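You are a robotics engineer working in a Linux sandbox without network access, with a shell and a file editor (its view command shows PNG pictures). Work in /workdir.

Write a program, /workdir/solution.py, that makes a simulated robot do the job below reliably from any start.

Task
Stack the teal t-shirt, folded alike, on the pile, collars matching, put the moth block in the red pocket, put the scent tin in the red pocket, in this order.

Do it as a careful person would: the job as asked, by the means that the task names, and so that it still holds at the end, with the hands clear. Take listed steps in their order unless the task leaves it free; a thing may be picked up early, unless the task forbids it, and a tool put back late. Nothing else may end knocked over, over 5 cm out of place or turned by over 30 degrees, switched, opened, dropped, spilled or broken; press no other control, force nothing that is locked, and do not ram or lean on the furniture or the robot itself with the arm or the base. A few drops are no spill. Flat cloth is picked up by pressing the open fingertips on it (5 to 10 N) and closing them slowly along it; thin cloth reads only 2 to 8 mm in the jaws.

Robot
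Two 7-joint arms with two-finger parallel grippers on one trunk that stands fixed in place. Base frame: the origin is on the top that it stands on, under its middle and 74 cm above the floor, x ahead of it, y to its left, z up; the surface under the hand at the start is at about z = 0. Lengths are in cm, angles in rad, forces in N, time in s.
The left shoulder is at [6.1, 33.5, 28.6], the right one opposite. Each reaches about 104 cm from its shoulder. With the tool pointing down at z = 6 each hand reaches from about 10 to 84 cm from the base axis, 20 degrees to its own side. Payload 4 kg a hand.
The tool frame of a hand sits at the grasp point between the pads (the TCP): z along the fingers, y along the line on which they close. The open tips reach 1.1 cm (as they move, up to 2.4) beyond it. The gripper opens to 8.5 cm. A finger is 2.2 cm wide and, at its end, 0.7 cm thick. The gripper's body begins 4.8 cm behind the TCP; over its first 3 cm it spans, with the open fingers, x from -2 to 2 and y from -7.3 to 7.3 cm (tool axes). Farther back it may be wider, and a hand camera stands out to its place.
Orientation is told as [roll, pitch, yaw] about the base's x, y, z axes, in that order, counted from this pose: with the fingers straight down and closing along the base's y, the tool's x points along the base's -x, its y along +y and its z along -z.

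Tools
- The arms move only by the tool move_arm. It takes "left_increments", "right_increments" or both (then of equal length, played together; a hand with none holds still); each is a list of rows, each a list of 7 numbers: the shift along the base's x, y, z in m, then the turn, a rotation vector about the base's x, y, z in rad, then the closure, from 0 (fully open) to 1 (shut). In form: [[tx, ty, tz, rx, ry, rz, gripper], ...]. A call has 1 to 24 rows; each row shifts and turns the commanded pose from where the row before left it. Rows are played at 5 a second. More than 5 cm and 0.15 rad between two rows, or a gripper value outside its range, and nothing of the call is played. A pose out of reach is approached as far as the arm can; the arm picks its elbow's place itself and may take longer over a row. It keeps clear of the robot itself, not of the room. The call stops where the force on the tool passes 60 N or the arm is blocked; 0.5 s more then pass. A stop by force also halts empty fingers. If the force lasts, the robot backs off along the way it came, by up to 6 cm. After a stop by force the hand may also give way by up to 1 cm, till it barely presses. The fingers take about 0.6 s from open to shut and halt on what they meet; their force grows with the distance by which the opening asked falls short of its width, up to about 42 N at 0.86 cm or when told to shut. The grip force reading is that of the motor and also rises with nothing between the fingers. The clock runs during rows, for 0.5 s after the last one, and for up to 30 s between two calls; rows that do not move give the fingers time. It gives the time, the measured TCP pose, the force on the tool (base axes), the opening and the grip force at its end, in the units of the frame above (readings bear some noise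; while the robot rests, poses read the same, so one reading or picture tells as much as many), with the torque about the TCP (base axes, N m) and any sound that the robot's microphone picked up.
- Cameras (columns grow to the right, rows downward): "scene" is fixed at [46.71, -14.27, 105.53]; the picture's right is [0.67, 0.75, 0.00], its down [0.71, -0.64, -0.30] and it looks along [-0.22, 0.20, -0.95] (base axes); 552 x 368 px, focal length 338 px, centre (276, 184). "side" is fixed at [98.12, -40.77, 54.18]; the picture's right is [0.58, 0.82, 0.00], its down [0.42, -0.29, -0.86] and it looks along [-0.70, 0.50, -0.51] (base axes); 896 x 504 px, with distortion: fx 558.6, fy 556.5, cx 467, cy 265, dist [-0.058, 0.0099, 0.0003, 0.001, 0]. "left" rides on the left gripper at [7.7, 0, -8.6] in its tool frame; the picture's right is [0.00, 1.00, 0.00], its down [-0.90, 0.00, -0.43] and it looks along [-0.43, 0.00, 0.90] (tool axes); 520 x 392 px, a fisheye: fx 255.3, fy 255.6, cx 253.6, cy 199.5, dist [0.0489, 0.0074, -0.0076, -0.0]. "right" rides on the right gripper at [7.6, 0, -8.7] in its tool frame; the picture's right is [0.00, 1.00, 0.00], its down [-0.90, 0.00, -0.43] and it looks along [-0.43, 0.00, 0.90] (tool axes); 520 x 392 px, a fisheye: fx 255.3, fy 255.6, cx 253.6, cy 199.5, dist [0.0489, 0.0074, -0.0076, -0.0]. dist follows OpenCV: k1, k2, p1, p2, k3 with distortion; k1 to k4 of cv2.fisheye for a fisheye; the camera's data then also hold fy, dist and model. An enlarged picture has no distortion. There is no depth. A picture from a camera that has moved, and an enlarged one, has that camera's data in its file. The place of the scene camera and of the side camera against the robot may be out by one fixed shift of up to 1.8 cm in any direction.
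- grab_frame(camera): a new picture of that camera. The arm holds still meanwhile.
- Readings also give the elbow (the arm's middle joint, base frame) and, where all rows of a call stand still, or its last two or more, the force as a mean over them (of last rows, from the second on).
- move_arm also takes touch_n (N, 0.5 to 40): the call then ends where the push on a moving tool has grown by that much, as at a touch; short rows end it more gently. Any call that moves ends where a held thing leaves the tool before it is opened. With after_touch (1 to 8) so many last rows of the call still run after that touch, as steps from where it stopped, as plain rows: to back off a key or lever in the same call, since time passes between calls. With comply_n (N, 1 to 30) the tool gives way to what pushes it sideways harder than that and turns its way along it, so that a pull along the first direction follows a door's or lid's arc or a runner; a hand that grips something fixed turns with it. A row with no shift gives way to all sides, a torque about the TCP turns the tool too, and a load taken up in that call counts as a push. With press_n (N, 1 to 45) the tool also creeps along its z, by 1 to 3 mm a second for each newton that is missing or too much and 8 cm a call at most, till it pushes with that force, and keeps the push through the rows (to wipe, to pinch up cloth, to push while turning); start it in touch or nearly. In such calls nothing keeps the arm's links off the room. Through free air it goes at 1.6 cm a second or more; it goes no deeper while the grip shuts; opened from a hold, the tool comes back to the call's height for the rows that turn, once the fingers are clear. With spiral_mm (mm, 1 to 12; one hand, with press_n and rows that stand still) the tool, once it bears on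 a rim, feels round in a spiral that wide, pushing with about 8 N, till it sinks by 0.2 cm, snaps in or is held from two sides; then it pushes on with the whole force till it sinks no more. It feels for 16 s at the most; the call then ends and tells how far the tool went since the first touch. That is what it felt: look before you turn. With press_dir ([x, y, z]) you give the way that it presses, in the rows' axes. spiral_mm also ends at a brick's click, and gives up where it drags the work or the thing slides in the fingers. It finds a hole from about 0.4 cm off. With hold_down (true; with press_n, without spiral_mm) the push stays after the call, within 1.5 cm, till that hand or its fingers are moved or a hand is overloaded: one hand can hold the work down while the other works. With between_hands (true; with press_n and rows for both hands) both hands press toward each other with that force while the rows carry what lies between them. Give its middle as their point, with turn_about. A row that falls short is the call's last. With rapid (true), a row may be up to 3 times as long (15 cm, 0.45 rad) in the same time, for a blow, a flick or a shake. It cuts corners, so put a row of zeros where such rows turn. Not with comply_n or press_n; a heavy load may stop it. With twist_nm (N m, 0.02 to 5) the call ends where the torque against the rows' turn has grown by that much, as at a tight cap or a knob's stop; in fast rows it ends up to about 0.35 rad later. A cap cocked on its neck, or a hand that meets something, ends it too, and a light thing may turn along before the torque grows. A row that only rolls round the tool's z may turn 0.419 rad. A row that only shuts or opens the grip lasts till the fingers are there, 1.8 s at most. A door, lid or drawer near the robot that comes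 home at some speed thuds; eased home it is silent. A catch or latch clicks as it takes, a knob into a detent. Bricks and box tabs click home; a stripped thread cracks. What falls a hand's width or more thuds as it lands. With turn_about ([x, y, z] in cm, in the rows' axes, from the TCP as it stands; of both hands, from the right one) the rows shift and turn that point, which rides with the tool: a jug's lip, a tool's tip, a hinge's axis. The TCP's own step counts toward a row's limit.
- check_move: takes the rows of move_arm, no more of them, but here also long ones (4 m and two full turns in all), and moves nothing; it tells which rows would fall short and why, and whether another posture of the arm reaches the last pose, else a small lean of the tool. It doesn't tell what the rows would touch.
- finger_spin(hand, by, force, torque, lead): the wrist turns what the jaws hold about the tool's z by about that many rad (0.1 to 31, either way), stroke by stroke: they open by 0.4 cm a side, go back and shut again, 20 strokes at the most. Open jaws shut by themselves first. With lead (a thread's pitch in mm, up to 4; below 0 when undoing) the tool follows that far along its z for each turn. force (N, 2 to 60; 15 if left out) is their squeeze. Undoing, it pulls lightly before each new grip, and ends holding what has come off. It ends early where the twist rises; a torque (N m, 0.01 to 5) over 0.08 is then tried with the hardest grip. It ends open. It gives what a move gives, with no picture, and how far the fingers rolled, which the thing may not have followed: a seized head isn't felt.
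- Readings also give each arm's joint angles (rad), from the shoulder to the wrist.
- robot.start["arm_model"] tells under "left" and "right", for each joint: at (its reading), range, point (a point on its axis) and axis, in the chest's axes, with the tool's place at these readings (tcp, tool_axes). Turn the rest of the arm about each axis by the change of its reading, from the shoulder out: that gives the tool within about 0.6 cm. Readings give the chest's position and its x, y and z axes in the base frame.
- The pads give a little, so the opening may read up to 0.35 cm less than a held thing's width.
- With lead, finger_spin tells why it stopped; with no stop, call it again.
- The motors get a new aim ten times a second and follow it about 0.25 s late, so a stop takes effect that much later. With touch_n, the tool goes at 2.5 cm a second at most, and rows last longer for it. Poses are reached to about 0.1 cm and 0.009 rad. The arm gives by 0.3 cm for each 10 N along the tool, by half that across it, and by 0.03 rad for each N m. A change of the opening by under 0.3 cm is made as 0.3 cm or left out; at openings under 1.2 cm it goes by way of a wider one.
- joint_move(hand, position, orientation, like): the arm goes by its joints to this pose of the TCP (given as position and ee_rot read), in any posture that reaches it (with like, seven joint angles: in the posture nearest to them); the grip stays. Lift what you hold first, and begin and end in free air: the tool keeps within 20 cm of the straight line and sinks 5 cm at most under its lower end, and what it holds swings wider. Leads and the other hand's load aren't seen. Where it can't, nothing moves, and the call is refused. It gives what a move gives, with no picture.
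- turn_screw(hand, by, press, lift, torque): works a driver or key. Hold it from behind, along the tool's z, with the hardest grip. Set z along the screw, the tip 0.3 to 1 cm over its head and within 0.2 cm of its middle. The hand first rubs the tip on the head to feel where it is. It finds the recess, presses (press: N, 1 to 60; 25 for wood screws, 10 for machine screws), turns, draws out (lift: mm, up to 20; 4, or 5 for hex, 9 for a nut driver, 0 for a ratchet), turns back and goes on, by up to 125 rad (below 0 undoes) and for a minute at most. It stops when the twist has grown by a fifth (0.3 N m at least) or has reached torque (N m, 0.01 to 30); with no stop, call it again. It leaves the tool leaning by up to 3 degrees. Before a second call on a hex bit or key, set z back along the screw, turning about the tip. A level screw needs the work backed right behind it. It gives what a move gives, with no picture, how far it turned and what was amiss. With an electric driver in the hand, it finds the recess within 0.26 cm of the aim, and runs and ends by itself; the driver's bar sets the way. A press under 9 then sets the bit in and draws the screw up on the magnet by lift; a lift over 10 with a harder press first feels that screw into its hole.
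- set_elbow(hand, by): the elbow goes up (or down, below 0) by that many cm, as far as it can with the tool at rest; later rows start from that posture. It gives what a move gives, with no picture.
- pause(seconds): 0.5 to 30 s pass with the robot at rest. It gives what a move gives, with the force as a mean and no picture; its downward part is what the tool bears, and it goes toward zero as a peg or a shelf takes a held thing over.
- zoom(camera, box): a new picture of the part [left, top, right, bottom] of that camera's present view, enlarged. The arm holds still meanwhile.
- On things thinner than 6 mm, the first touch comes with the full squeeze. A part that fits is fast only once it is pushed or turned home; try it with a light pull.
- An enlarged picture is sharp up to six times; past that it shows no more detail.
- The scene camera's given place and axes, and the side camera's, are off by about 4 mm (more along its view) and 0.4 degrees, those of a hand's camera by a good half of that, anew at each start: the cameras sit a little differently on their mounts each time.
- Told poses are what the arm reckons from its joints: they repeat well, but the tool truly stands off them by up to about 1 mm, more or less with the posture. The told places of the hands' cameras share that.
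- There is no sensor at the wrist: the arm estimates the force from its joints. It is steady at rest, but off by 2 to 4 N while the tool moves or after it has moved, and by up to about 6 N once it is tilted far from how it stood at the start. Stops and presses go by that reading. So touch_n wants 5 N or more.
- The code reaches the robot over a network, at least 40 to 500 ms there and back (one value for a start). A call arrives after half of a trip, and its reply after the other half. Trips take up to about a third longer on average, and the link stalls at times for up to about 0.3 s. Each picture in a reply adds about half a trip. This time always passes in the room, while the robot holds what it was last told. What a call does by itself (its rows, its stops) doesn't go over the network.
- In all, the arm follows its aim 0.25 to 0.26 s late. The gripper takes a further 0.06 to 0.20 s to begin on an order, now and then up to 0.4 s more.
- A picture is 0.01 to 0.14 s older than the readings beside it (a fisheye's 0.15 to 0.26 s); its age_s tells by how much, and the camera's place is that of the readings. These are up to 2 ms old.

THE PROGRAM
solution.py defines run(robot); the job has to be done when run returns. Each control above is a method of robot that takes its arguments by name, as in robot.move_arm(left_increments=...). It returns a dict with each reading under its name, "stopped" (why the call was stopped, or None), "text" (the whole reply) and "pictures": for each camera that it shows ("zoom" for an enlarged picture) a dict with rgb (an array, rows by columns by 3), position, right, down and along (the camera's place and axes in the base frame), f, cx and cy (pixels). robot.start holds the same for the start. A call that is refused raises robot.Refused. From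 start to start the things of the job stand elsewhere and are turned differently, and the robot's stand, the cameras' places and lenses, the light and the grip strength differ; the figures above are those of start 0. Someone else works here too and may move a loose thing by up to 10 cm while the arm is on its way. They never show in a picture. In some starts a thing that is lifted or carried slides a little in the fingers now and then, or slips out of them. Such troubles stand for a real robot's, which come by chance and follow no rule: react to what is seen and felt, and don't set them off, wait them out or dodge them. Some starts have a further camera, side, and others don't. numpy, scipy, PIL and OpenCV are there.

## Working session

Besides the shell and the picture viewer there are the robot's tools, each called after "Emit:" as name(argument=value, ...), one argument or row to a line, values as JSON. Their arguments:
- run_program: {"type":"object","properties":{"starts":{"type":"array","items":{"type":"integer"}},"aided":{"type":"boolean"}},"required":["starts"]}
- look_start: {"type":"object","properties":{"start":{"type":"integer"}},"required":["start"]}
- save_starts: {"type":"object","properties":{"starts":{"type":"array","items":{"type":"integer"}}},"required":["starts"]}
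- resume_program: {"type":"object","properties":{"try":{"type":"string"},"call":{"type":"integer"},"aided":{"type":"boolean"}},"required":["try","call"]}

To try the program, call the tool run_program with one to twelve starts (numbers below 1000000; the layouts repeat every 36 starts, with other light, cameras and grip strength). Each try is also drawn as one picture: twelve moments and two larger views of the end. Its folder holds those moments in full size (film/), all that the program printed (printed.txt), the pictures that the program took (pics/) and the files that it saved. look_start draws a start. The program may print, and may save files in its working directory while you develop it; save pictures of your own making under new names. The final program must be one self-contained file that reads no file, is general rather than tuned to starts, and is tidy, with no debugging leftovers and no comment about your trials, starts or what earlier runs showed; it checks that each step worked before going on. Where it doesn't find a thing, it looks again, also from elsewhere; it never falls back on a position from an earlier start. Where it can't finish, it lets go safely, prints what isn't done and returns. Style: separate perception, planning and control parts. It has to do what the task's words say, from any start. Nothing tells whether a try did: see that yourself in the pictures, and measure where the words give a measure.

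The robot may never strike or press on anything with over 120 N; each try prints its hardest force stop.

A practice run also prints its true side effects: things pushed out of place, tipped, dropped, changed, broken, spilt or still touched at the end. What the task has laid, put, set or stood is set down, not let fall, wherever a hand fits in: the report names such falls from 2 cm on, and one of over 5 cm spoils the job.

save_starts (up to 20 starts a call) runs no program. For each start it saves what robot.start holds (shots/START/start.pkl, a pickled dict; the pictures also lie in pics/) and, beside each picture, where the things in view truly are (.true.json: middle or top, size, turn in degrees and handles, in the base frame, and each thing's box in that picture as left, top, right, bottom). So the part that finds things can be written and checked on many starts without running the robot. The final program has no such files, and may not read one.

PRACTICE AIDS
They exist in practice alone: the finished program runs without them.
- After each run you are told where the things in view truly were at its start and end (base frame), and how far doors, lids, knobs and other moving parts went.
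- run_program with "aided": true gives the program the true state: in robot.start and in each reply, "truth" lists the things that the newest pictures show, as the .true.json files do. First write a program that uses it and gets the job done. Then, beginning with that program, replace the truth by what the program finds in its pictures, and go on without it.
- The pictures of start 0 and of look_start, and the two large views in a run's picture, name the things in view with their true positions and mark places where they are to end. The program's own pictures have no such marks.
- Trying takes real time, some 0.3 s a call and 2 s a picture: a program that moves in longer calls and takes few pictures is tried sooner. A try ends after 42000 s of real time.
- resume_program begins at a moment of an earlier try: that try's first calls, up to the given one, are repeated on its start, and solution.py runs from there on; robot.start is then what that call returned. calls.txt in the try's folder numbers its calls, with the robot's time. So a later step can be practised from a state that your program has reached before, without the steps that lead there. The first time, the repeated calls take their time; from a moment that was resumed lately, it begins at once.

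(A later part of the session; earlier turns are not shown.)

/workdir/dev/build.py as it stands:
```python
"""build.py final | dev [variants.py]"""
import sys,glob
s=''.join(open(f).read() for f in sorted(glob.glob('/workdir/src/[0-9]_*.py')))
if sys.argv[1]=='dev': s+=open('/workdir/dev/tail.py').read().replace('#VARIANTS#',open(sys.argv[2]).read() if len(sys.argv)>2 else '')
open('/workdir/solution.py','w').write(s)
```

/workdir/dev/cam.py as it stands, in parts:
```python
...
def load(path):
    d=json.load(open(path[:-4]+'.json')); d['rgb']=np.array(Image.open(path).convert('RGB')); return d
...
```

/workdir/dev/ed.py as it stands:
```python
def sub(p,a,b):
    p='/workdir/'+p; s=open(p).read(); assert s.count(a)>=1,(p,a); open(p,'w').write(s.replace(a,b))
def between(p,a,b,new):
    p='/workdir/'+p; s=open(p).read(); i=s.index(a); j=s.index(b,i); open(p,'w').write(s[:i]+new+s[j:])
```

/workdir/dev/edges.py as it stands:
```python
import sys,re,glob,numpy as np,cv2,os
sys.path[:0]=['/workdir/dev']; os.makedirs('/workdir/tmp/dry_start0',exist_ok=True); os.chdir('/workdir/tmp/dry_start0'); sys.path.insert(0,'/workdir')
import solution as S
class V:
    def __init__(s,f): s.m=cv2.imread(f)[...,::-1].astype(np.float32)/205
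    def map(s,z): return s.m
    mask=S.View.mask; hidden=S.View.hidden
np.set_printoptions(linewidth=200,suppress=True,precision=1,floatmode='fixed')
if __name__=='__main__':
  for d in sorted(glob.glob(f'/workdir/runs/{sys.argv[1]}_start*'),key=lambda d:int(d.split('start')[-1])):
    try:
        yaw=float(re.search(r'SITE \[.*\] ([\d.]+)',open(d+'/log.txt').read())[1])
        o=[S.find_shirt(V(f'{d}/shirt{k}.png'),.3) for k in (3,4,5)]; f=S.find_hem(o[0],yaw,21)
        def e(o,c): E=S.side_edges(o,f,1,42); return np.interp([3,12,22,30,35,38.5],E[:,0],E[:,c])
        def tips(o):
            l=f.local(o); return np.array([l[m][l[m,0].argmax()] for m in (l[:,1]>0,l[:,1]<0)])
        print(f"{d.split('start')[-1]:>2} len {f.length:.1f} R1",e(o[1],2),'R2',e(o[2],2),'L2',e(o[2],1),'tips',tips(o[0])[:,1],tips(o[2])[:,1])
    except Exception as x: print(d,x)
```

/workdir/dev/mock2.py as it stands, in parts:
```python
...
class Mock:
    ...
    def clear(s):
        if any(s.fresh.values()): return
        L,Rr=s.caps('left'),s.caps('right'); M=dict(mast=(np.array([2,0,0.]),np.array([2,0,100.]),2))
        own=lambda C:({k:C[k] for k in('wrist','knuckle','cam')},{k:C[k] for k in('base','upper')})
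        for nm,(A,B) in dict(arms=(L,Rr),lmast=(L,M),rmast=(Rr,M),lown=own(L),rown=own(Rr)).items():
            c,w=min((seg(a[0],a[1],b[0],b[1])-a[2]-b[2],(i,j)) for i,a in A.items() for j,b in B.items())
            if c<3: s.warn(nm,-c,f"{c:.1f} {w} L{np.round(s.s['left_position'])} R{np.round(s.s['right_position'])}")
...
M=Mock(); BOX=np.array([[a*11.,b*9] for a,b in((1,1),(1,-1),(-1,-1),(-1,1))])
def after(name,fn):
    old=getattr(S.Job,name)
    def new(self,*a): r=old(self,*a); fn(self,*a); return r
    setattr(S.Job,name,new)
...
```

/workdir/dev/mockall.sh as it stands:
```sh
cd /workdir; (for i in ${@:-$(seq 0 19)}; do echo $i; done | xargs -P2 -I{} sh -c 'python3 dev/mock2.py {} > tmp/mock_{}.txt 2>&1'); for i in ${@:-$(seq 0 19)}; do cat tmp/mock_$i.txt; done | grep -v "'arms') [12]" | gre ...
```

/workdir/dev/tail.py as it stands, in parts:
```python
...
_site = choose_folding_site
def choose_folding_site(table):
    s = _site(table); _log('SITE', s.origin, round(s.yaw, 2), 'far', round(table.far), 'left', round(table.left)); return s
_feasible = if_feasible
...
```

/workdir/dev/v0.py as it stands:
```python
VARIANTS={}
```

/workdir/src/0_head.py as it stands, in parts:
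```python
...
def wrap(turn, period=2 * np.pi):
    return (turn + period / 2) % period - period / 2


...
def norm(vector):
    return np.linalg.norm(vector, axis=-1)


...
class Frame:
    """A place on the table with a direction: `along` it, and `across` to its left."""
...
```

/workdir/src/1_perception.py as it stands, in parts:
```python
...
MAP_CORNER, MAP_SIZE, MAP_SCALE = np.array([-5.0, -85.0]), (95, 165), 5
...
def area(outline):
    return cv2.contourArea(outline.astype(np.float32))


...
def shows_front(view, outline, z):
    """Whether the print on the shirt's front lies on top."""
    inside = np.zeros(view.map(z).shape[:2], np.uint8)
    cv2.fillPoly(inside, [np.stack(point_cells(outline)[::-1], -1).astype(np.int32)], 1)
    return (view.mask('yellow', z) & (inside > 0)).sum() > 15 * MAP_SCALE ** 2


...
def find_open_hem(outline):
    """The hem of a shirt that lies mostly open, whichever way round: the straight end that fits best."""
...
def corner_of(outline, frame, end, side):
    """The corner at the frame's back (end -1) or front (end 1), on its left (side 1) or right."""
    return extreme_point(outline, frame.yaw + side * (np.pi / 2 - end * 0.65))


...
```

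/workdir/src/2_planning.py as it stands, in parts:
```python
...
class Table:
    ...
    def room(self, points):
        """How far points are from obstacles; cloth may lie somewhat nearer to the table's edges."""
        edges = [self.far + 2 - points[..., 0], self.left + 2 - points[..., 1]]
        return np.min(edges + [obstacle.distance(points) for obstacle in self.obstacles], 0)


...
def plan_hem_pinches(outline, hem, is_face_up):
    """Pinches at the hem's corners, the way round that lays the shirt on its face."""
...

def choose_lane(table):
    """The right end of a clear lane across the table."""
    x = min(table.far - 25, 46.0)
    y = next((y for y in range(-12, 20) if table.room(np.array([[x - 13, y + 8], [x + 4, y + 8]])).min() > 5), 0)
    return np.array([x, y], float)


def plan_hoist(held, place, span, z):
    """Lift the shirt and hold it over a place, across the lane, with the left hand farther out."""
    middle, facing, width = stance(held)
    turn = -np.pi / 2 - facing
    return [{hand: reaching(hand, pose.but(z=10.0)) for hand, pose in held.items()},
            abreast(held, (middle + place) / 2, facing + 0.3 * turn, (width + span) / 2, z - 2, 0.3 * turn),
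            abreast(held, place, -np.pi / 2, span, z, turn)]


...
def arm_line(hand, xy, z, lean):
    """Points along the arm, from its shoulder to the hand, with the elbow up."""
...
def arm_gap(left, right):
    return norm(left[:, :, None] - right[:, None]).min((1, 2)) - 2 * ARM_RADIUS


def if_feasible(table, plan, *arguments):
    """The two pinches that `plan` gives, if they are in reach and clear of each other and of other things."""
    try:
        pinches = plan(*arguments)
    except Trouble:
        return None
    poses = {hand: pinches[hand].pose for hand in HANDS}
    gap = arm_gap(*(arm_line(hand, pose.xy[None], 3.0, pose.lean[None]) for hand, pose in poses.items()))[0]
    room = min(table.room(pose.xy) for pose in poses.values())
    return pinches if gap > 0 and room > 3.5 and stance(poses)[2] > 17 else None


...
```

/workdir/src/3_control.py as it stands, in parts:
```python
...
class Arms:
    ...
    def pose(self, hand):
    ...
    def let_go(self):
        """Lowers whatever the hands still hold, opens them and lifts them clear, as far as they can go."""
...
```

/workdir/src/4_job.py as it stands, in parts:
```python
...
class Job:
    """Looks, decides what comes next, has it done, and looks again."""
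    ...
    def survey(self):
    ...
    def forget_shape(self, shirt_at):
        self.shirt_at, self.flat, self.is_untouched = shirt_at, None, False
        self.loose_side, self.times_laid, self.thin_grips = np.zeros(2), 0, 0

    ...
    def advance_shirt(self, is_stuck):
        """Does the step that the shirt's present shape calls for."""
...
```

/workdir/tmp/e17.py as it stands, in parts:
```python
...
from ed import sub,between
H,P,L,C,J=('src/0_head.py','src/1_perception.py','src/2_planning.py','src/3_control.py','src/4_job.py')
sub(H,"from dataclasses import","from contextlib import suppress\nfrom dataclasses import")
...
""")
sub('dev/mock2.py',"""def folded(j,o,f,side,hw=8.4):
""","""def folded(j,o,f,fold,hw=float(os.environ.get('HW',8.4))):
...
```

```bash
cd /workdir; python3 - <<'E'
import sys; sys.path.insert(0,'/workdir/dev')
from ed import sub
sub('dev/tail.py',"s = _site(table); ","s = _site(table); __import__('pickle').dump((table.far, table.left, [vars(o) for o in table.obstacles]), open('table.pkl', 'wb')); ")
E
python3 dev/build.py dev dev/v0.py; bash dev/mockall.sh >/dev/null; cat > tmp/e18.py <<'E'
import sys,pickle,numpy as np
sys.path[:0]=['/workdir/dev']
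from edges import S
D=pickle.load(open('/workdir/tmp/hemset.pkl','rb')); S._log=lambda *a:None; res={}
for n,o,T,p in D:
    run,s,k=n.split(':'); s=int(s); k=int(k); far,left,ob=pickle.load(open(f'/workdir/tmp/dry_start{s%36}/table.pkl','rb')); tb=S.Table(far,left,[S.Frame(**x) for x in ob])
    a,b=np.array(T['own_corners'])[:2,:2]; h=S.find_open_hem(o); err=None
    if h:
        c=[S.corner_of(o,h,-1,q) for q in(1,-1)]; err=round(min(max(S.norm(c[0]-a),S.norm(c[1]-b)),max(S.norm(c[0]-b),S.norm(c[1]-a))),1)
    if k==2:
        if not h: print('NO HEM',n,T['lies_open']); continue
        P=S.plan_hem_pinches(o,h,p>15); res.setdefault(s,[]).append(f"{min(tb.room(q.pose.xy) for q in P.values()):.1f}/{S.arm_gap(*(S.arm_line(x,P[x].pose.xy[None],3.,P[x].pose.lean[None]) for x in S.HANDS))[0]:.1f}/e{err}/y{h.yaw:.1f}/p{p:.0f}")
    elif k>3 and (h or T['lies_open']>.74): print(n,T['lies_open'],err,round(p),h and round(float(S.wrap(h.yaw)),1),h and bool(S._feasible(tb,S.plan_hem_pinches,o,h,p>15)))
    elif k==1 and h: print('HEAP',n)
for s in sorted(res): print(s,S.choose_lane(S.Table(*pickle.load(open(f'/workdir/tmp/dry_start{s}/table.pkl','rb'))[:2],[S.Frame(**x) for x in pickle.load(open(f'/workdir/tmp/dry_start{s}/table.pkl','rb'))[2]])),res[s])
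E
python3 tmp/e18.py
```

```text
007:12:4 0.72 41.1 0 -2.5 False
007:18:4 0.72 40.7 0 -2.9 False
007:3:4 0.73 40.7 0 -2.4 False
008:3:4 0.75 None 0 None None
009:12:5 0.72 1.1 0 1.7 True
009:12:6 0.94 0.6 0 0.3 True
009:15:6 0.73 0.9 24 1.3 True
009:15:7 0.9 1.2 39 0.3 False
009:15:8 0.76 1.8 0 1.6 True
009:15:9 0.9 1.3 0 0.4 True
009:3:4 0.75 None 0 None None
NO HEM 009:6:2 0.39
009:6:5 0.66 1.2 0 1.6 True
009:6:6 0.96 1.1 41 0.2 False
009:6:7 0.86 0.9 0 1.6 True
009:6:8 0.93 1.1 0 0.3 True
NO HEM 009:8:2 0.35
009:8:5 0.63 1.0 0 1.5 True
009:8:6 0.9 0.8 0 0.3 True
010:0:11 0.75 0.6 0 1.9 True
010:0:12 0.93 1.7 39 0.1 False
010:0:13 0.79 2.9 0 1.6 False
010:0:14 0.76 2.2 0 1.6 False
010:0:15 0.76 2.1 0 1.6 False
010:0:16 0.76 2.3 0 1.6 False
010:0:17 0.73 2.8 0 1.6 False
010:0:18 0.74 2.9 0 1.6 False
010:0:19 0.74 2.6 0 1.6 False
010:0:20 0.89 1.4 0 0.1 True
010:13:4 0.7 41.5 0 -2.6 False
010:14:4 0.7 41.8 0 -2.6 False
010:14:11 0.82 None 34 None None
010:14:12 0.78 30.5 0 -2.7 False
010:14:13 0.69 1.2 0 1.5 True
010:14:14 0.92 1.1 39 0.1 False
010:14:15 0.76 None 0 None None
010:16:11 0.85 0.6 0 2.0 True
010:17:11 0.9 None 37 None None
010:17:12 0.83 None 0 None None
010:17:13 0.81 None 0 None None
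010:17:14 0.88 None 37 None None
010:17:15 0.87 None 38 None None
010:3:11 0.77 1.9 0 2.1 False
010:3:12 0.8 1.1 0 -2.5 False
010:3:13 0.68 1.3 0 -2.6 False
010:3:14 0.93 1.3 39 0.3 False
010:3:15 0.9 1.5 0 1.6 True
010:3:16 0.94 1.7 0 0.3 True
010:4:14 0.83 4.0 38 -1.6 False
010:4:15 0.83 8.5 38 -1.0 True
010:4:16 0.81 8.3 38 0.3 False
010:5:13 0.75 0.7 0 1.7 True
010:5:14 0.94 1.1 0 0.3 True
010:7:12 0.84 None 0 None None
010:9:12 0.82 None 0 None None
0 [46.0 -6.0] ['7.6/6.2/e1.1/y1.6/p6', '7.5/6.3/e0.9/y1.6/p6', '7.3/6.2/e0.8/y1.6/p7']
1 [ 46.0 -12.0] ['9.6/7.2/e0.9/y1.6/p6', '9.2/5.8/e0.9/y1.6/p5']
2 [46.0 -8.0] ['5.4/5.0/e0.8/y1.6/p5', '5.2/4.7/e0.9/y1.6/p3']
3 [ 46.0 -12.0] ['9.1/4.9/e0.4/y1.6/p1', '8.2/4.3/e0.3/y1.7/p0', '7.9/3.6/e0.6/y1.6/p3', '8.9/4.6/e0.9/y1.6/p2']
4 [ 46.0 -12.0] ['8.6/5.4/e0.6/y1.6/p7', '8.1/4.3/e0.4/y1.7/p6']
5 [ 46.0 -12.0] ['9.0/5.2/e0.8/y1.7/p8', '8.6/4.5/e0.8/y1.7/p8', '8.5/4.5/e0.9/y1.7/p5']
7 [ 46.0 -12.0] ['9.2/5.7/e0.5/y1.6/p4', '9.8/6.2/e0.9/y1.6/p3', '9.2/5.4/e0.7/y1.7/p4']
9 [ 36.2 -12.0] ['8.2/10.3/e0.5/y1.6/p3', '7.8/9.5/e0.7/y1.7/p2', '8.6/10.5/e0.7/y1.6/p2']
10 [ 46.0 -11.0] ['7.8/5.1/e1.1/y1.6/p7', '7.6/4.3/e0.9/y1.7/p5']
11 [ 46.0 -12.0] ['9.8/6.0/e1.1/y1.6/p8', '9.6/5.5/e1.0/y1.6/p8']
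12 [ 46.0 -12.0] ['10.0/6.0/e0.7/y1.6/p9', '9.8/6.0/e0.7/y1.6/p7']
13 [ 46.0 -12.0] ['9.6/5.9/e0.9/y1.6/p5', '9.2/5.4/e0.7/y1.6/p6', '9.2/5.9/e0.8/y1.6/p6']
14 [ 36.2 -12.0] ['9.4/10.4/e0.4/y1.6/p9', '9.4/10.2/e0.6/y1.6/p8']
15 [ 46.0 -12.0] ['9.6/6.0/e0.9/y1.6/p8', '9.4/5.8/e1.0/y1.6/p8']
16 [36.2 -9.0] ['8.2/9.6/e1.1/y1.6/p7', '7.9/9.4/e0.9/y1.7/p6', '8.0/9.7/e0.8/y1.6/p7', '8.1/10.1/e0.9/y1.6/p7']
17 [46.0 -6.0] ['3.6/5.1/e0.8/y1.7/p3', '3.6/4.8/e0.8/y1.6/p3']
18 [ 46.0 -12.0] ['10.0/5.7/e0.8/y1.6/p8', '10.4/5.5/e0.7/y1.6/p10', '11.0/6.6/e0.7/y1.6/p9']
19 [46.0 -6.0] ['5.9/5.3/e0.5/y1.6/p2', '6.1/5.4/e0.5/y1.6/p6']
```

```bash
cd /workdir; python3 - <<'E'
import sys; sys.path.insert(0,'/workdir/dev')
from ed import sub,between
L='src/2_planning.py'
between(L,"def choose_lane(","def plan_hoist(",'''def choose_lane(table):
    """The right end of a clear lane across the table."""
    x = min(table.far - 25, 46.0)
    shirt_end = np.array([[x - 13, 8], [x + 4, 8], [x + 18, 11]])
    y = next((y for y in range(-12, 20) if table.room(shirt_end + [0, y]).min() > 5), 0)
    return np.array([x, y], float)


''')
sub(L,"gap > 0 and room > 3.5","gap > 0 and room > 3.2")
sub('src/1_perception.py',"> 15 * MAP_SCALE ** 2","> 18 * MAP_SCALE ** 2")
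s=open('dev/mock2.py').read(); i=s.index("def after(name,fn)")
open('dev/mock3.py','w').write(s[:i]+'''
D=[x for x in pickle.load(open('/workdir/tmp/hemset.pkl','rb')) if int(x[0].split(':')[1])%36==n and x[0][:3]>='009' and (int(x[0].split(':')[2])>6 or x[0][:3]=='009' and n in(6,8,12,15))]
J=S.Job(M); J.survey(); S.Job.hook=lambda *a:None; used=[]
for nm in('shake_out','fetch','lay_flat','fold_side'):
    def wrapit(old,nm=nm):
        def new(self,*a): used.append(nm+str({h:p.pose.xy.round().tolist() for h,p in a[-1].items()}).replace("'",'')); return old(self,*a)
        return new
    setattr(S.Job,nm,wrapit(getattr(S.Job,nm)))
last=None
for name,o,T,p in D:
    if last is not None and abs(S.area(o)-last)<8: continue
    last=S.area(o); M.shirt=np.c_[o,np.full(len(o),.3)]; J.forget_shape(o.mean(0)); J.loose_side=np.array([0,-1]); J.trails_due=0; J.times_shaken=0; M.worst={}; used.clear(); S.shows_front=lambda *a:p>18
    try: J.advance_shirt(False)
    except S.Trouble as t: used.append(str(t)); J.arms.let_go()
    print(name,T['lies_open'],*used,*[f'{k[0][:5]}/{k[1]} {v[1]}' for k,v in M.worst.items() if k[1] not in('arms','lmast','rmast') or v[0]>-1.5])
''')
E
python3 dev/build.py dev dev/v0.py; for i in 0 2 3 4 5 6 7 8 9 12 13 14 15 16 17 19; do echo $i; done | xargs -P2 -I{} sh -c 'python3 dev/mock3.py {} > tmp/m3_{}.txt 2>&1'; cat tmp/m3_*.txt | grep -v -E "RuntimeWarn|dq\*=" | cut -c1-230
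```

```text
010:0:7 0.22 shake_out{right: [41.0, 17.0], left: [44.0, 40.0]}
010:0:8 0.44 shake_out{right: [48.0, 12.0], left: [39.0, 53.0]}
010:0:9 0.35 shake_out{right: [36.0, 7.0], left: [40.0, 52.0]}
010:0:10 0.56 shake_out{right: [57.0, 12.0], left: [26.0, 35.0]}
010:0:11 0.75 lay_flat{left: [39.0, 3.0], right: [64.0, 10.0]} lay_f/arms 0.5 ('fore', 'fore') L[39.  3. 16.] R[63. 10. 16.]
010:0:12 0.93 shake_out{right: [61.0, -1.0], left: [56.0, 39.0]}
010:0:13 0.79 shake_out{right: [30.0, 30.0], left: [62.0, 25.0]} shake/arms -2.0 ('fore', 'fore') L[61. 17. 27.] R[31. 21. 27.] shake/right j7 -2.88
010:0:14 0.76 shake_out{right: [30.0, 30.0], left: [62.0, 25.0]} shake/arms -1.9 ('upper', 'fore') L[62. 25. 12.] R[30. 30. 12.] shake/right j7 -2.88
010:0:17 0.73 shake_out{right: [31.0, 30.0], left: [63.0, 25.0]} shake/arms -2.2 ('fore', 'fore') L[62. 17. 27.] R[31. 21. 27.] shake/right j7 -2.88
010:0:18 0.74 shake_out{right: [30.0, 29.0], left: [62.0, 24.0]} shake/arms -2.1 ('fore', 'fore') L[61. 16. 27.] R[31. 20. 27.] shake/right j7 -2.88
010:0:20 0.89 lay_flat{left: [24.0, 31.0], right: [27.0, 5.0]} lay_f/arms 1.5 ('fore', 'fore') L[24. 30.  3.] R[27.  5.  3.]
010:0:21 0.64 shake_out{right: [61.0, 15.0], left: [24.0, 31.0]} shake/right j7 -2.87 shake/left j7 2.89
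010:0:22 0.46 shake_out{right: [32.0, 11.0], left: [41.0, 51.0]} see_s/left j7 2.89
009:12:1 0.21 shake_out{right: [33.0, 34.0], left: [48.0, 46.0]} shake/arms -0.5 ('wrist', 'cam') L[ 54. -11.  44.] R[ 38. -12.  44.]
009:12:2 0.62 lay_flat{left: [36.0, -3.0], right: [64.0, -1.0]}
009:12:3 0.45 shake_out{right: [33.0, 2.0], left: [41.0, 45.0]}
009:12:4 0.33 shake_out{right: [37.0, 6.0], left: [40.0, 46.0]}
009:12:5 0.72 lay_flat{left: [36.0, -1.0], right: [63.0, 1.0]}
009:12:6 0.94 lay_flat{left: [21.0, 12.0], right: [30.0, -14.0]}
010:13:7 0.31 shake_out{right: [42.0, 10.0], left: [40.0, 34.0]}
010:13:8 0.31 shake_out{right: [44.0, 8.0], left: [39.0, 47.0]}
010:13:9 0.41 shake_out{right: [45.0, 6.0], left: [37.0, 48.0]}
010:13:10 0.32 shake_out{right: [38.0, 4.0], left: [42.0, 47.0]}
010:13:11 0.38 shake_out{right: [44.0, 7.0], left: [67.0, 30.0]}
010:13:12 0.42 shake_out{right: [26.0, 10.0], left: [61.0, 37.0]}
010:13:13 0.3 shake_out{right: [41.0, 11.0], left: [66.0, 29.0]} shake/arms 0.4 ('knuckle', 'fore') L[41. 23. 46.] R[41. 11. 20.]
010:13:14 0.37 shake_out{right: [44.0, 5.0], left: [41.0, 45.0]}
010:13:15 0.46 shake_out{right: [40.0, 6.0], left: [41.0, 46.0]}
010:14:7 0.24 shake_out{right: [33.0, 10.0], left: [33.0, 34.0]} shake/right j7 -2.87
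010:14:8 0.4 shake_out{right: [37.0, 4.0], left: [30.0, 47.0]} shake/right j7 -2.87
010:14:9 0.38 shake_out{right: [33.0, 2.0], left: [30.0, 46.0]} shake/right j7 -2.87
010:14:10 0.45 shake_out{right: [42.0, 7.0], left: [17.0, 31.0]} shake/right j7 -2.87
010:14:11 0.82 lay_flat{left: [56.0, 7.0], right: [30.0, -3.0]}
010:14:12 0.78 shake_out{right: [42.0, -11.0], left: [15.0, 21.0]} shake/right j7 -2.87 shake/left j7 2.89
010:14:13 0.69 lay_flat{left: [21.0, 2.0], right: [48.0, 2.0]} see_s/left j7 2.89
010:14:14 0.92 shake_out{right: [52.0, -6.0], left: [49.0, 28.0]} shake/right j7 -2.87
010:14:15 0.76 shake_out{right: [46.0, -10.0], left: [26.0, 27.0]} shake/right j7 -2.87
010:14:16 0.44 shake_out{right: [41.0, 7.0], left: [31.0, 46.0]} shake/right j7 -2.87
010:14:17 0.34 shake_out{right: [27.0, 3.0], left: [31.0, 46.0]} shake/right j7 -2.87
010:14:18 0.6 shake_out{right: [47.0, 0.0], left: [17.0, 30.0]} shake/right j7 -2.87
009:15:1 0.2 shake_out{right: [49.0, 22.0], left: [60.0, 39.0]}
009:15:2 0.64 lay_flat{left: [36.0, -4.0], right: [64.0, -2.0]}
009:15:3 0.46 shake_out{right: [37.0, -10.0], left: [40.0, 34.0]}
009:15:4 0.43 shake_out{right: [45.0, -4.0], left: [40.0, 42.0]}
009:15:5 0.53 shake_out{right: [36.0, 2.0], left: [64.0, 34.0]}
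009:15:6 0.73 lay_flat{left: [59.0, -2.0], right: [33.0, 4.0]} lay_f/arms -0.9 ('fore', 'fore') L[61.  7. 20.] R[35. 13. 20.] lay_f/left j7 -2.86
009:15:7 0.9 shake_out{right: [63.0, -8.0], left: [53.0, 28.0]} see_s/left j7 -2.86
009:15:8 0.76 lay_flat{left: [30.0, -10.0], right: [58.0, -11.0]}
009:15:9 0.9 lay_flat{left: [19.0, 12.0], right: [29.0, -12.0]}
010:16:7 0.23 shake_out{right: [28.0, 12.0], left: [30.0, 37.0]} shake/arms 1.4 ('base', 'knuckle') L[55. 32. 12.] R[17. 31. 12.] shake/right j7 -2.87
010:16:8 0.34 shake_out{right: [25.0, 4.0], left: [32.0, 49.0]} see_s/arms 1.4 ('base', 'knuckle') L[55. 32. 14.] R[17. 31. 14.] shake/right j7 -2.87 shake/arms 1.4 ('base', 'knuckle') L[55. 32. 12.] R[17. 31. 12.]
010:16:9 0.45 shake_out{right: [34.0, 6.0], left: [32.0, 48.0]} see_s/arms 1.4 ('base', 'knuckle') L[55. 32. 14.] R[17. 31. 14.] shake/right j7 -2.87 shake/arms 1.4 ('base', 'knuckle') L[55. 32. 12.] R[17. 31. 12.]
010:16:10 0.52 shake_out{right: [27.0, -2.0], left: [45.0, 33.0]} see_s/arms 1.4 ('base', 'knuckle') L[55. 32. 14.] R[17. 31. 14.] shake/right j7 -2.87 shake/arms 1.4 ('base', 'knuckle') L[55. 32. 12.] R[17. 31. 12.]
010:16:11 0.85 lay_flat{left: [31.0, -2.0], right: [56.0, 10.0]} see_s/arms 1.4 ('base', 'knuckle') L[55. 32. 14.] R[17. 31. 14.] lay_f/arms -0.4 ('fore', 'fore') L[31. -2. 16.] R[56. 10. 16.]
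010:16:12 0.66 shake_out{right: [27.0, 4.0], left: [49.0, 42.0]} shake/right j7 -2.87 shake/arms 1.4 ('base', 'knuckle') L[55. 32. 12.] R[17. 31. 12.]
010:16:13 0.44 shake_out{right: [27.0, 4.0], left: [53.0, 36.0]} see_s/arms 1.4 ('base', 'knuckle') L[55. 32. 14.] R[17. 31. 14.] shake/right j7 -2.87 shake/arms 1.4 ('base', 'knuckle') L[55. 32. 12.] R[17. 31. 12.]
010:16:14 0.25 shake_out{right: [26.0, 1.0], left: [30.0, 22.0]} see_s/arms 1.4 ('base', 'knuckle') L[55. 32. 14.] R[17. 31. 14.] shake/arms 0.3 ('knuckle', 'fore') L[22. 11. 46.] R[26.  1. 20.] shake/right j7 -2.87
010:17:7 0.22 shake_out{right: [42.0, 17.0], left: [42.0, 40.0]}
010:17:8 0.35 shake_out{right: [45.0, 6.0], left: [40.0, 52.0]}
010:17:9 0.36 shake_out{right: [32.0, 8.0], left: [40.0, 52.0]}
010:17:10 0.52 shake_out{right: [55.0, 16.0], left: [26.0, 37.0]}
010:17:11 0.9 shake_out{right: [43.0, 1.0], left: [63.0, 36.0]}
010:17:12 0.83 shake_out{right: [61.0, 3.0], left: [26.0, 29.0]}
010:17:13 0.81 shake_out{right: [61.0, 2.0], left: [25.0, 28.0]}
010:17:14 0.88 shake_out{right: [48.0, 0.0], left: [29.0, 37.0]}
010:17:15 0.87 shake_out{right: [58.0, 5.0], left: [25.0, 29.0]}
010:19:7 0.25 shake_out{right: [43.0, 15.0], left: [42.0, 40.0]}
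010:19:8 0.41 shake_out{right: [48.0, 8.0], left: [37.0, 52.0]}
010:19:9 0.34 shake_out{right: [41.0, 7.0], left: [39.0, 51.0]}
010:19:10 0.41 shake_out{right: [54.0, 16.0], left: [26.0, 35.0]}
010:19:11 0.44 shake_out{right: [63.0, 15.0], left: [30.0, 38.0]} shake/right j7 -2.87
010:19:12 0.44 shake_out{right: [63.0, 14.0], left: [29.0, 38.0]} shake/right j7 -2.87
010:2:7 0.23 shake_out{right: [41.0, 15.0], left: [42.0, 39.0]}
010:2:8 0.38 shake_out{right: [49.0, 9.0], left: [38.0, 50.0]}
010:2:10 0.34 shake_out{right: [53.0, 19.0], left: [25.0, 34.0]}
010:2:11 0.36 shake_out{right: [53.0, 16.0], left: [27.0, 34.0]}
010:2:16 0.4 shake_out{right: [53.0, 13.0], left: [26.0, 34.0]}
010:2:17 0.41 shake_out{right: [46.0, 11.0], left: [41.0, 50.0]}
010:2:18 0.4 shake_out{right: [31.0, 8.0], left: [40.0, 50.0]}
010:3:7 0.28 shake_out{right: [41.0, 7.0], left: [42.0, 34.0]}
010:3:8 0.39 shake_out{right: [42.0, 1.0], left: [38.0, 41.0]}
010:3:9 0.36 shake_out{right: [43.0, -4.0], left: [40.0, 39.0]}
010:3:10 0.45 shake_out{right: [53.0, 7.0], left: [26.0, 31.0]}
010:3:11 0.77 shake_out{right: [25.0, 14.0], left: [57.0, 31.0]}
010:3:12 0.8 shake_out{right: [28.0, -14.0], left: [21.0, 14.0]}
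010:3:13 0.68 shake_out{right: [21.0, 15.0], left: [45.0, -7.0]} shake/right j7 -2.87 shake/arms -2.7 ('fore', 'wrist') L[ 50. -10.  34.] R[25.  7. 34.]
010:3:14 0.93 shake_out{right: [61.0, -8.0], left: [48.0, 29.0]}
010:3:15 0.9 lay_flat{left: [28.0, -12.0], right: [56.0, -12.0]}
010:3:16 0.94 lay_flat{left: [21.0, 13.0], right: [29.0, -13.0]}
010:3:17 0.71 shake_out{right: [27.0, -8.0], left: [53.0, 26.0]}
010:3:18 0.5 shake_out{right: [27.0, -7.0], left: [62.0, 16.0]}
010:3:19 0.29 shake_out{right: [26.0, -10.0], left: [37.0, 10.0]} shake/arms -0.9 ('knuckle', 'fore') L[25.  0. 46.] R[ 26. -10.  20.]
010:4:7 0.23 shake_out{right: [42.0, 10.0], left: [41.0, 34.0]}
010:4:8 0.29 shake_out{right: [45.0, -0.0], left: [39.0, 35.0]}
010:4:9 0.35 shake_out{right: [39.0, -2.0], left: [41.0, 35.0]}
010:4:10 0.48 shake_out{right: [30.0, 10.0], left: [68.0, 28.0]}
010:4:11 0.35 shake_out{right: [52.0, 11.0], left: [26.0, 31.0]}
010:4:12 0.58 shake_out{right: [29.0, -14.0], left: [44.0, 21.0]}
010:4:13 0.59 lay_flat{left: [21.0, 11.0], right: [28.0, -13.0]}
010:4:14 0.83 shake_out{right: [25.0, 3.0], left: [66.0, 4.0]}
010:4:16 0.81 shake_out{right: [58.0, -6.0], left: [43.0, 26.0]}
010:5:7 0.46 shake_out{right: [25.0, -7.0], left: [61.0, 16.0]}
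010:5:10 0.37 shake_out{right: [46.0, 4.0], left: [39.0, 46.0]}
010:5:11 0.43 shake_out{right: [35.0, -0.0], left: [39.0, 47.0]}
010:5:12 0.59 shake_out{right: [56.0, 3.0], left: [26.0, 29.0]}
010:5:13 0.75 lay_flat{left: [35.0, -2.0], right: [62.0, 2.0]}
010:5:14 0.94 lay_flat{left: [20.0, 14.0], right: [28.0, -12.0]}
010:5:15 0.7 shake_out{right: [26.0, -6.0], left: [51.0, 29.0]}
010:5:16 0.48 shake_out{right: [25.0, -5.0], left: [60.0, 18.0]}
010:5:17 0.26 shake_out{right: [23.0, -7.0], left: [35.0, 12.0]} shake/arms -1.8 ('knuckle', 'fore') L[23.  3. 46.] R[23. -7. 20.]
010:5:18 0.24 shake_out{right: [39.0, 11.0], left: [42.0, 35.0]}
010:5:19 0.35 shake_out{right: [39.0, 6.0], left: [40.0, 46.0]}
010:5:20 0.38 shake_out{right: [47.0, 2.0], left: [39.0, 47.0]}
010:5:21 0.55 shake_out{right: [59.0, 6.0], left: [25.0, 30.0]}
009:6:1 0.21 shake_out{right: [36.0, 20.0], left: [48.0, 36.0]}
009:6:2 0.39 shake_out{right: [40.0, 3.0], left: [40.0, 41.0]}
009:6:3 0.38 shake_out{right: [30.0, -4.0], left: [40.0, 40.0]}
009:6:4 0.63 shake_out{right: [38.0, -2.0], left: [67.0, 32.0]}
009:6:5 0.66 lay_flat{left: [32.0, -0.0], right: [60.0, 1.0]}
009:6:6 0.96 shake_out{right: [63.0, -6.0], left: [52.0, 29.0]}
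009:6:7 0.86 lay_flat{left: [29.0, -14.0], right: [56.0, -12.0]}
009:6:8 0.93 lay_flat{left: [21.0, 15.0], right: [28.0, -11.0]}
010:7:7 0.24 shake_out{right: [39.0, 9.0], left: [42.0, 33.0]}
010:7:8 0.42 shake_out{right: [38.0, 2.0], left: [39.0, 47.0]}
010:7:9 0.39 shake_out{right: [35.0, 3.0], left: [39.0, 48.0]}
010:7:10 0.43 shake_out{right: [43.0, 9.0], left: [66.0, 30.0]}
010:7:12 0.84 shake_out{right: [43.0, -6.0], left: [61.0, 32.0]}
010:7:13 0.32 shake_out{right: [40.0, 2.0], left: [41.0, 44.0]}
010:7:14 0.34 shake_out{right: [37.0, 4.0], left: [40.0, 47.0]}
010:7:15 0.37 shake_out{right: [39.0, 12.0], left: [65.0, 30.0]} shake/arms 0.4 ('knuckle', 'fore') L[39. 24. 46.] R[39. 12. 20.]
009:8:1 0.2 shake_out{right: [39.0, 20.0], left: [50.0, 34.0]}
009:8:2 0.35 shake_out{right: [48.0, -4.0], left: [41.0, 35.0]}
009:8:3 0.4 shake_out{right: [45.0, 1.0], left: [39.0, 40.0]}
009:8:4 0.46 shake_out{right: [53.0, 8.0], left: [26.0, 31.0]}
009:8:5 0.63 lay_flat{left: [31.0, 6.0], right: [59.0, 3.0]}
009:8:6 0.9 lay_flat{left: [21.0, 13.0], right: [29.0, -14.0]}
010:9:7 0.22 shake_out{right: [27.0, 8.0], left: [32.0, 33.0]} shake/arms 1.3 ('knuckle', 'fore') L[25. 21. 46.] R[27.  8. 20.] shake/right j7 -2.87
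010:9:8 0.41 shake_out{right: [25.0, 2.0], left: [31.0, 46.0]} shake/right j7 -2.86
010:9:9 0.39 shake_out{right: [24.0, 3.0], left: [30.0, 47.0]} shake/right j7 -2.86
010:9:10 0.52 shake_out{right: [36.0, 7.0], left: [56.0, 31.0]}
010:9:11 0.39 shake_out{right: [32.0, 9.0], left: [56.0, 31.0]}
010:9:12 0.82 shake_out{right: [35.0, -8.0], left: [54.0, 32.0]} shake/right j7 -2.87
010:9:13 0.39 shake_out{right: [32.0, 1.0], left: [31.0, 45.0]}
010:9:14 0.35 shake_out{right: [29.0, 2.0], left: [31.0, 46.0]} shake/right j7 -2.87
010:9:15 0.45 shake_out{right: [46.0, 8.0], left: [16.0, 30.0]} shake/right j7 -2.87
010:9:16 0.47 shake_out{right: [56.0, 7.0], left: [20.0, 30.0]} shake/right j7 -2.87
```

```bash
cd /workdir; ls; wc -l src/*; ls runs | tail -30; cat dev/v0.py; cat dev/tail.py
```

```text
dev
montage.py
pics
runs
shots
solution.py
src
start0
tmp
   96 src/0_head.py
  313 src/1_perception.py
  466 src/2_planning.py
  141 src/3_control.py
  398 src/4_job.py
 1414 total
008_start17
008_start18
008_start3
008_start5
008_start7
008_start9
009_start12
009_start13
009_start14
009_start15
009_start16
009_start18
009_start19
009_start2
009_start3
009_start4
009_start6
009_start8
010_start0
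010_start13
010_start14
010_start16
010_start17
010_start19
010_start2
010_start3
010_start4
010_start5
010_start7
010_start9
VARIANTS={}


# ============================ development only ============================
import os as _os, time as _time, traceback as _tb, inspect as _inspect
VARIANTS = {}
#VARIANTS#
_START = int(_os.getcwd().split('start')[-1].split('_')[0])
TUNE = dict(VARIANTS.get(_START, VARIANTS.get(None, {})))
globals().update(TUNE.get('set', {}))
_LOG = open('log.txt', 'w')
def _log(*a): print(*a, file=_LOG, flush=True)
class _Spy:
    def __init__(s, robot): s.r = robot; s.start = robot.start; s.Refused = robot.Refused; s.n = 0; s.t0 = _time.time(); s.clock = robot.start['clock']; s.pics = 0; s.job = None
    def __getattr__(s, name):
        def call(**kw):
            s.n += 1; t = _time.time()
            if t - s.t0 > TUNE.get('cap', 5200): raise RuntimeError('time cap')
            who = [f.function for f in _inspect.stack(0)[1:9] if f.function not in ('follow', 'run', '_run', '<lambda>', 'advance_shirt', 'stack_shirt', '<module>')][:3]
            try: r = getattr(s.r, name)(**kw)
            except s.Refused as e:
                _log(f'#{s.n} {name} {who} REFUSED {e}'); raise
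            head = f"#{s.n} [{_time.time()-s.t0:.0f}s] {'<'.join(who)} {name} real {_time.time()-t:.0f}"
            if name in ('grab_frame', 'zoom'):
                T = {x['name']: x for x in r.get('truth') or []}
                _log(head, kw, {k: {a: b for a, b in v.items() if a in ('centre', 'own_corners', 'neck', 'top_z', 'lies_open', 'yaw', 'corners')} for k, v in T.items() if k[:4] in ('teal', 'moth', 'scen')})
                return r
            if 'clock' in r:
                line = ''
                for h in HANDS:
                    if kw.get('hand') == h or h + '_increments' in kw:
                        line += f" | {h[0]} {np.round(r[h+'_position'],1).tolist()} w {r[h+'_grip_width']} g {r[h+'_gripper_force']} F {r[h+'_ft_force']} q {np.round(r[h+'_joint angles'],1).tolist()}".replace(', ', ' ')
                _log(head, f"sim {r['clock']-s.clock:.1f}", 'STOP ' + str(r['stopped']) if r['stopped'] else '', line); s.clock = r['clock']
                for l in r['text'].split('\n'):
                    if l and not l.startswith(('clock', 'left_', 'right_', 'chest')) and 'joints allow' not in l: _log('    !', l[:300])
            return r
        return call
_ROUND = ['']
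def _save(name, view, z):
    cv2.imwrite(name + ('' if name[:5] == 'shirt' else _ROUND[0]) + '.png', (view.map(z)[..., ::-1] * 205).clip(0, 255).astype(np.uint8))
_see = Job.see_shirt
def _see_shirt(self):
    view, outline = _see(self); self.k = getattr(self, 'k', 0) + 1; _save(f'shirt{self.k}', view, 0.3)
    h = self.flat and find_hem(outline, self.flat.yaw, 21)
    _log('PACKET', self.flat and find_packet(outline, self.flat.yaw))
    _log('SHIRT', self.k, h, h and side_edges(outline, h, 2, 41)[::12, 1:].round(1).T.tolist()); return view, outline
Job.see_shirt = _see_shirt
def _shot(self, name):
    r = self.arms.robot; cam = 'side' if 'side' in r.start['pictures'] else 'scene'
    cv2.imwrite(f'{name}{_ROUND[0]}_side.png', r.grab_frame(camera=cam)['pictures'][cam]['rgb'][..., ::-1])
def _zoom(self, name, hand, point, half):
    v = self.arms.look(hand); u = v.pixels(point); box = [int(max(0, u[0] - half)), int(max(0, u[1] - half)), int(min(520, u[0] + half)), int(min(392, u[1] + half))]
    cv2.imwrite(name + _ROUND[0] + '_zoom.png', self.arms.robot.zoom(camera=hand, box=box)['pictures']['zoom']['rgb'][..., ::-1]); return v
def _low_look(self, name):
    p = self.pile; self.arms.swing('right', reaching('right', Pose(p.at(-12, -12), 14.0, p.yaw + 0.8, 0.9 * unit(p.yaw + 0.8), FULL_GAP)))
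    _zoom(self, name + '_low', 'right', np.r_[p.origin, PILE_TOP], 150)
def _top_look(self, name):
    self.look_down('right', self.pile.origin, 34.0); v = _zoom(self, name, 'right', np.r_[self.pile.origin, PILE_TOP], 115); _save(name, v, PILE_TOP + 1)
    o = find_shirt(v, 5.6); l = self.pile.local(o); _log('MISFITS', name, self.pile, (np.array([-l[:, 0].min() - 11.45, l[:, 0].max() - 11.45, -l[:, 1].min() - 9.45, l[:, 1].max() - 9.45]).round(1), round(area(o)), _fault(v, self.pile)))
_fault = find_fault
def find_fault(view, pile):
    f = _fault(view, pile); _ROUND[0] += 'b'
    if TUNE.pop('redo', None): TUNE.update(TUNE.get('then', {})); return 'redo on purpose'
    return f if TUNE.get('may_redo') else None
def _hook(self, name):
    _log('HOOK', name); a = self.arms
    drop = TUNE.get('drop')
    if drop and drop[0] == name:
        TUNE['drop'] = None; a.follow({drop[1]: a.pose(drop[1]).moved(rise=0.3, gap=4.0)}, counts=(3,)); raise Trouble('dropped on purpose')
    if name == 'hanging':
        v = a.look('right'); _save('hanging', v, POCKET_RIM); _log('POCKET', self.pocket, find_pocket(v), find_pocket_by_end(v, self.pocket.yaw))
    if name in ('strip', 'packet'): _zoom(self, name, 'left', np.r_[self.shirt_at, 0], 130)
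    if name in ('hanging', 'turning', 'laid') or name == 'hoisted' and not self.is_untouched: _shot(self, name + str(getattr(self, 'k', '') if name == 'hoisted' else ''))
    if name == 'stacked': _top_look(self, name)
    if name == 'patted':
        _top_look(self, name); _low_look(self, name)
Job.hook = _hook
_fold = Job.fold_side
def _fold_side(self, *a):
    if TUNE.get('until_flat') and not TUNE.get('drop') and not TUNE.get('redo'): raise RuntimeError('far enough')
    _fold(self, *a)
Job.fold_side = _fold_side
_site = choose_folding_site
def choose_folding_site(table):
    s = _site(table); __import__('pickle').dump((table.far, table.left, [vars(o) for o in table.obstacles]), open('table.pkl', 'wb')); _log('SITE', s.origin, round(s.yaw, 2), 'far', round(table.far), 'left', round(table.left)); return s
_feasible = if_feasible
def if_feasible(table, plan, *a):
    r = _feasible(table, plan, *a)
    try:
        p = {h: q.pose for h, q in plan(*a).items()}
        _log('FEASIBLE', plan.__name__, bool(r), {h: q.xy.round().tolist() for h, q in p.items()}, 'gap %.1f' % arm_gap(*(arm_line(h, p[h].xy[None], 3.0, p[h].lean[None]) for h in HANDS))[0], 'room %.1f' % min(table.room(q.xy) for q in p.values()))
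    except Trouble as t: _log('FEASIBLE', plan.__name__, t)
    return r
_run = run
def run(robot):
    _log('TUNE', TUNE)
    try: _run(_Spy(robot))
    except Exception:
        _log(_tb.format_exc()); print(_tb.format_exc()[-120:])
```

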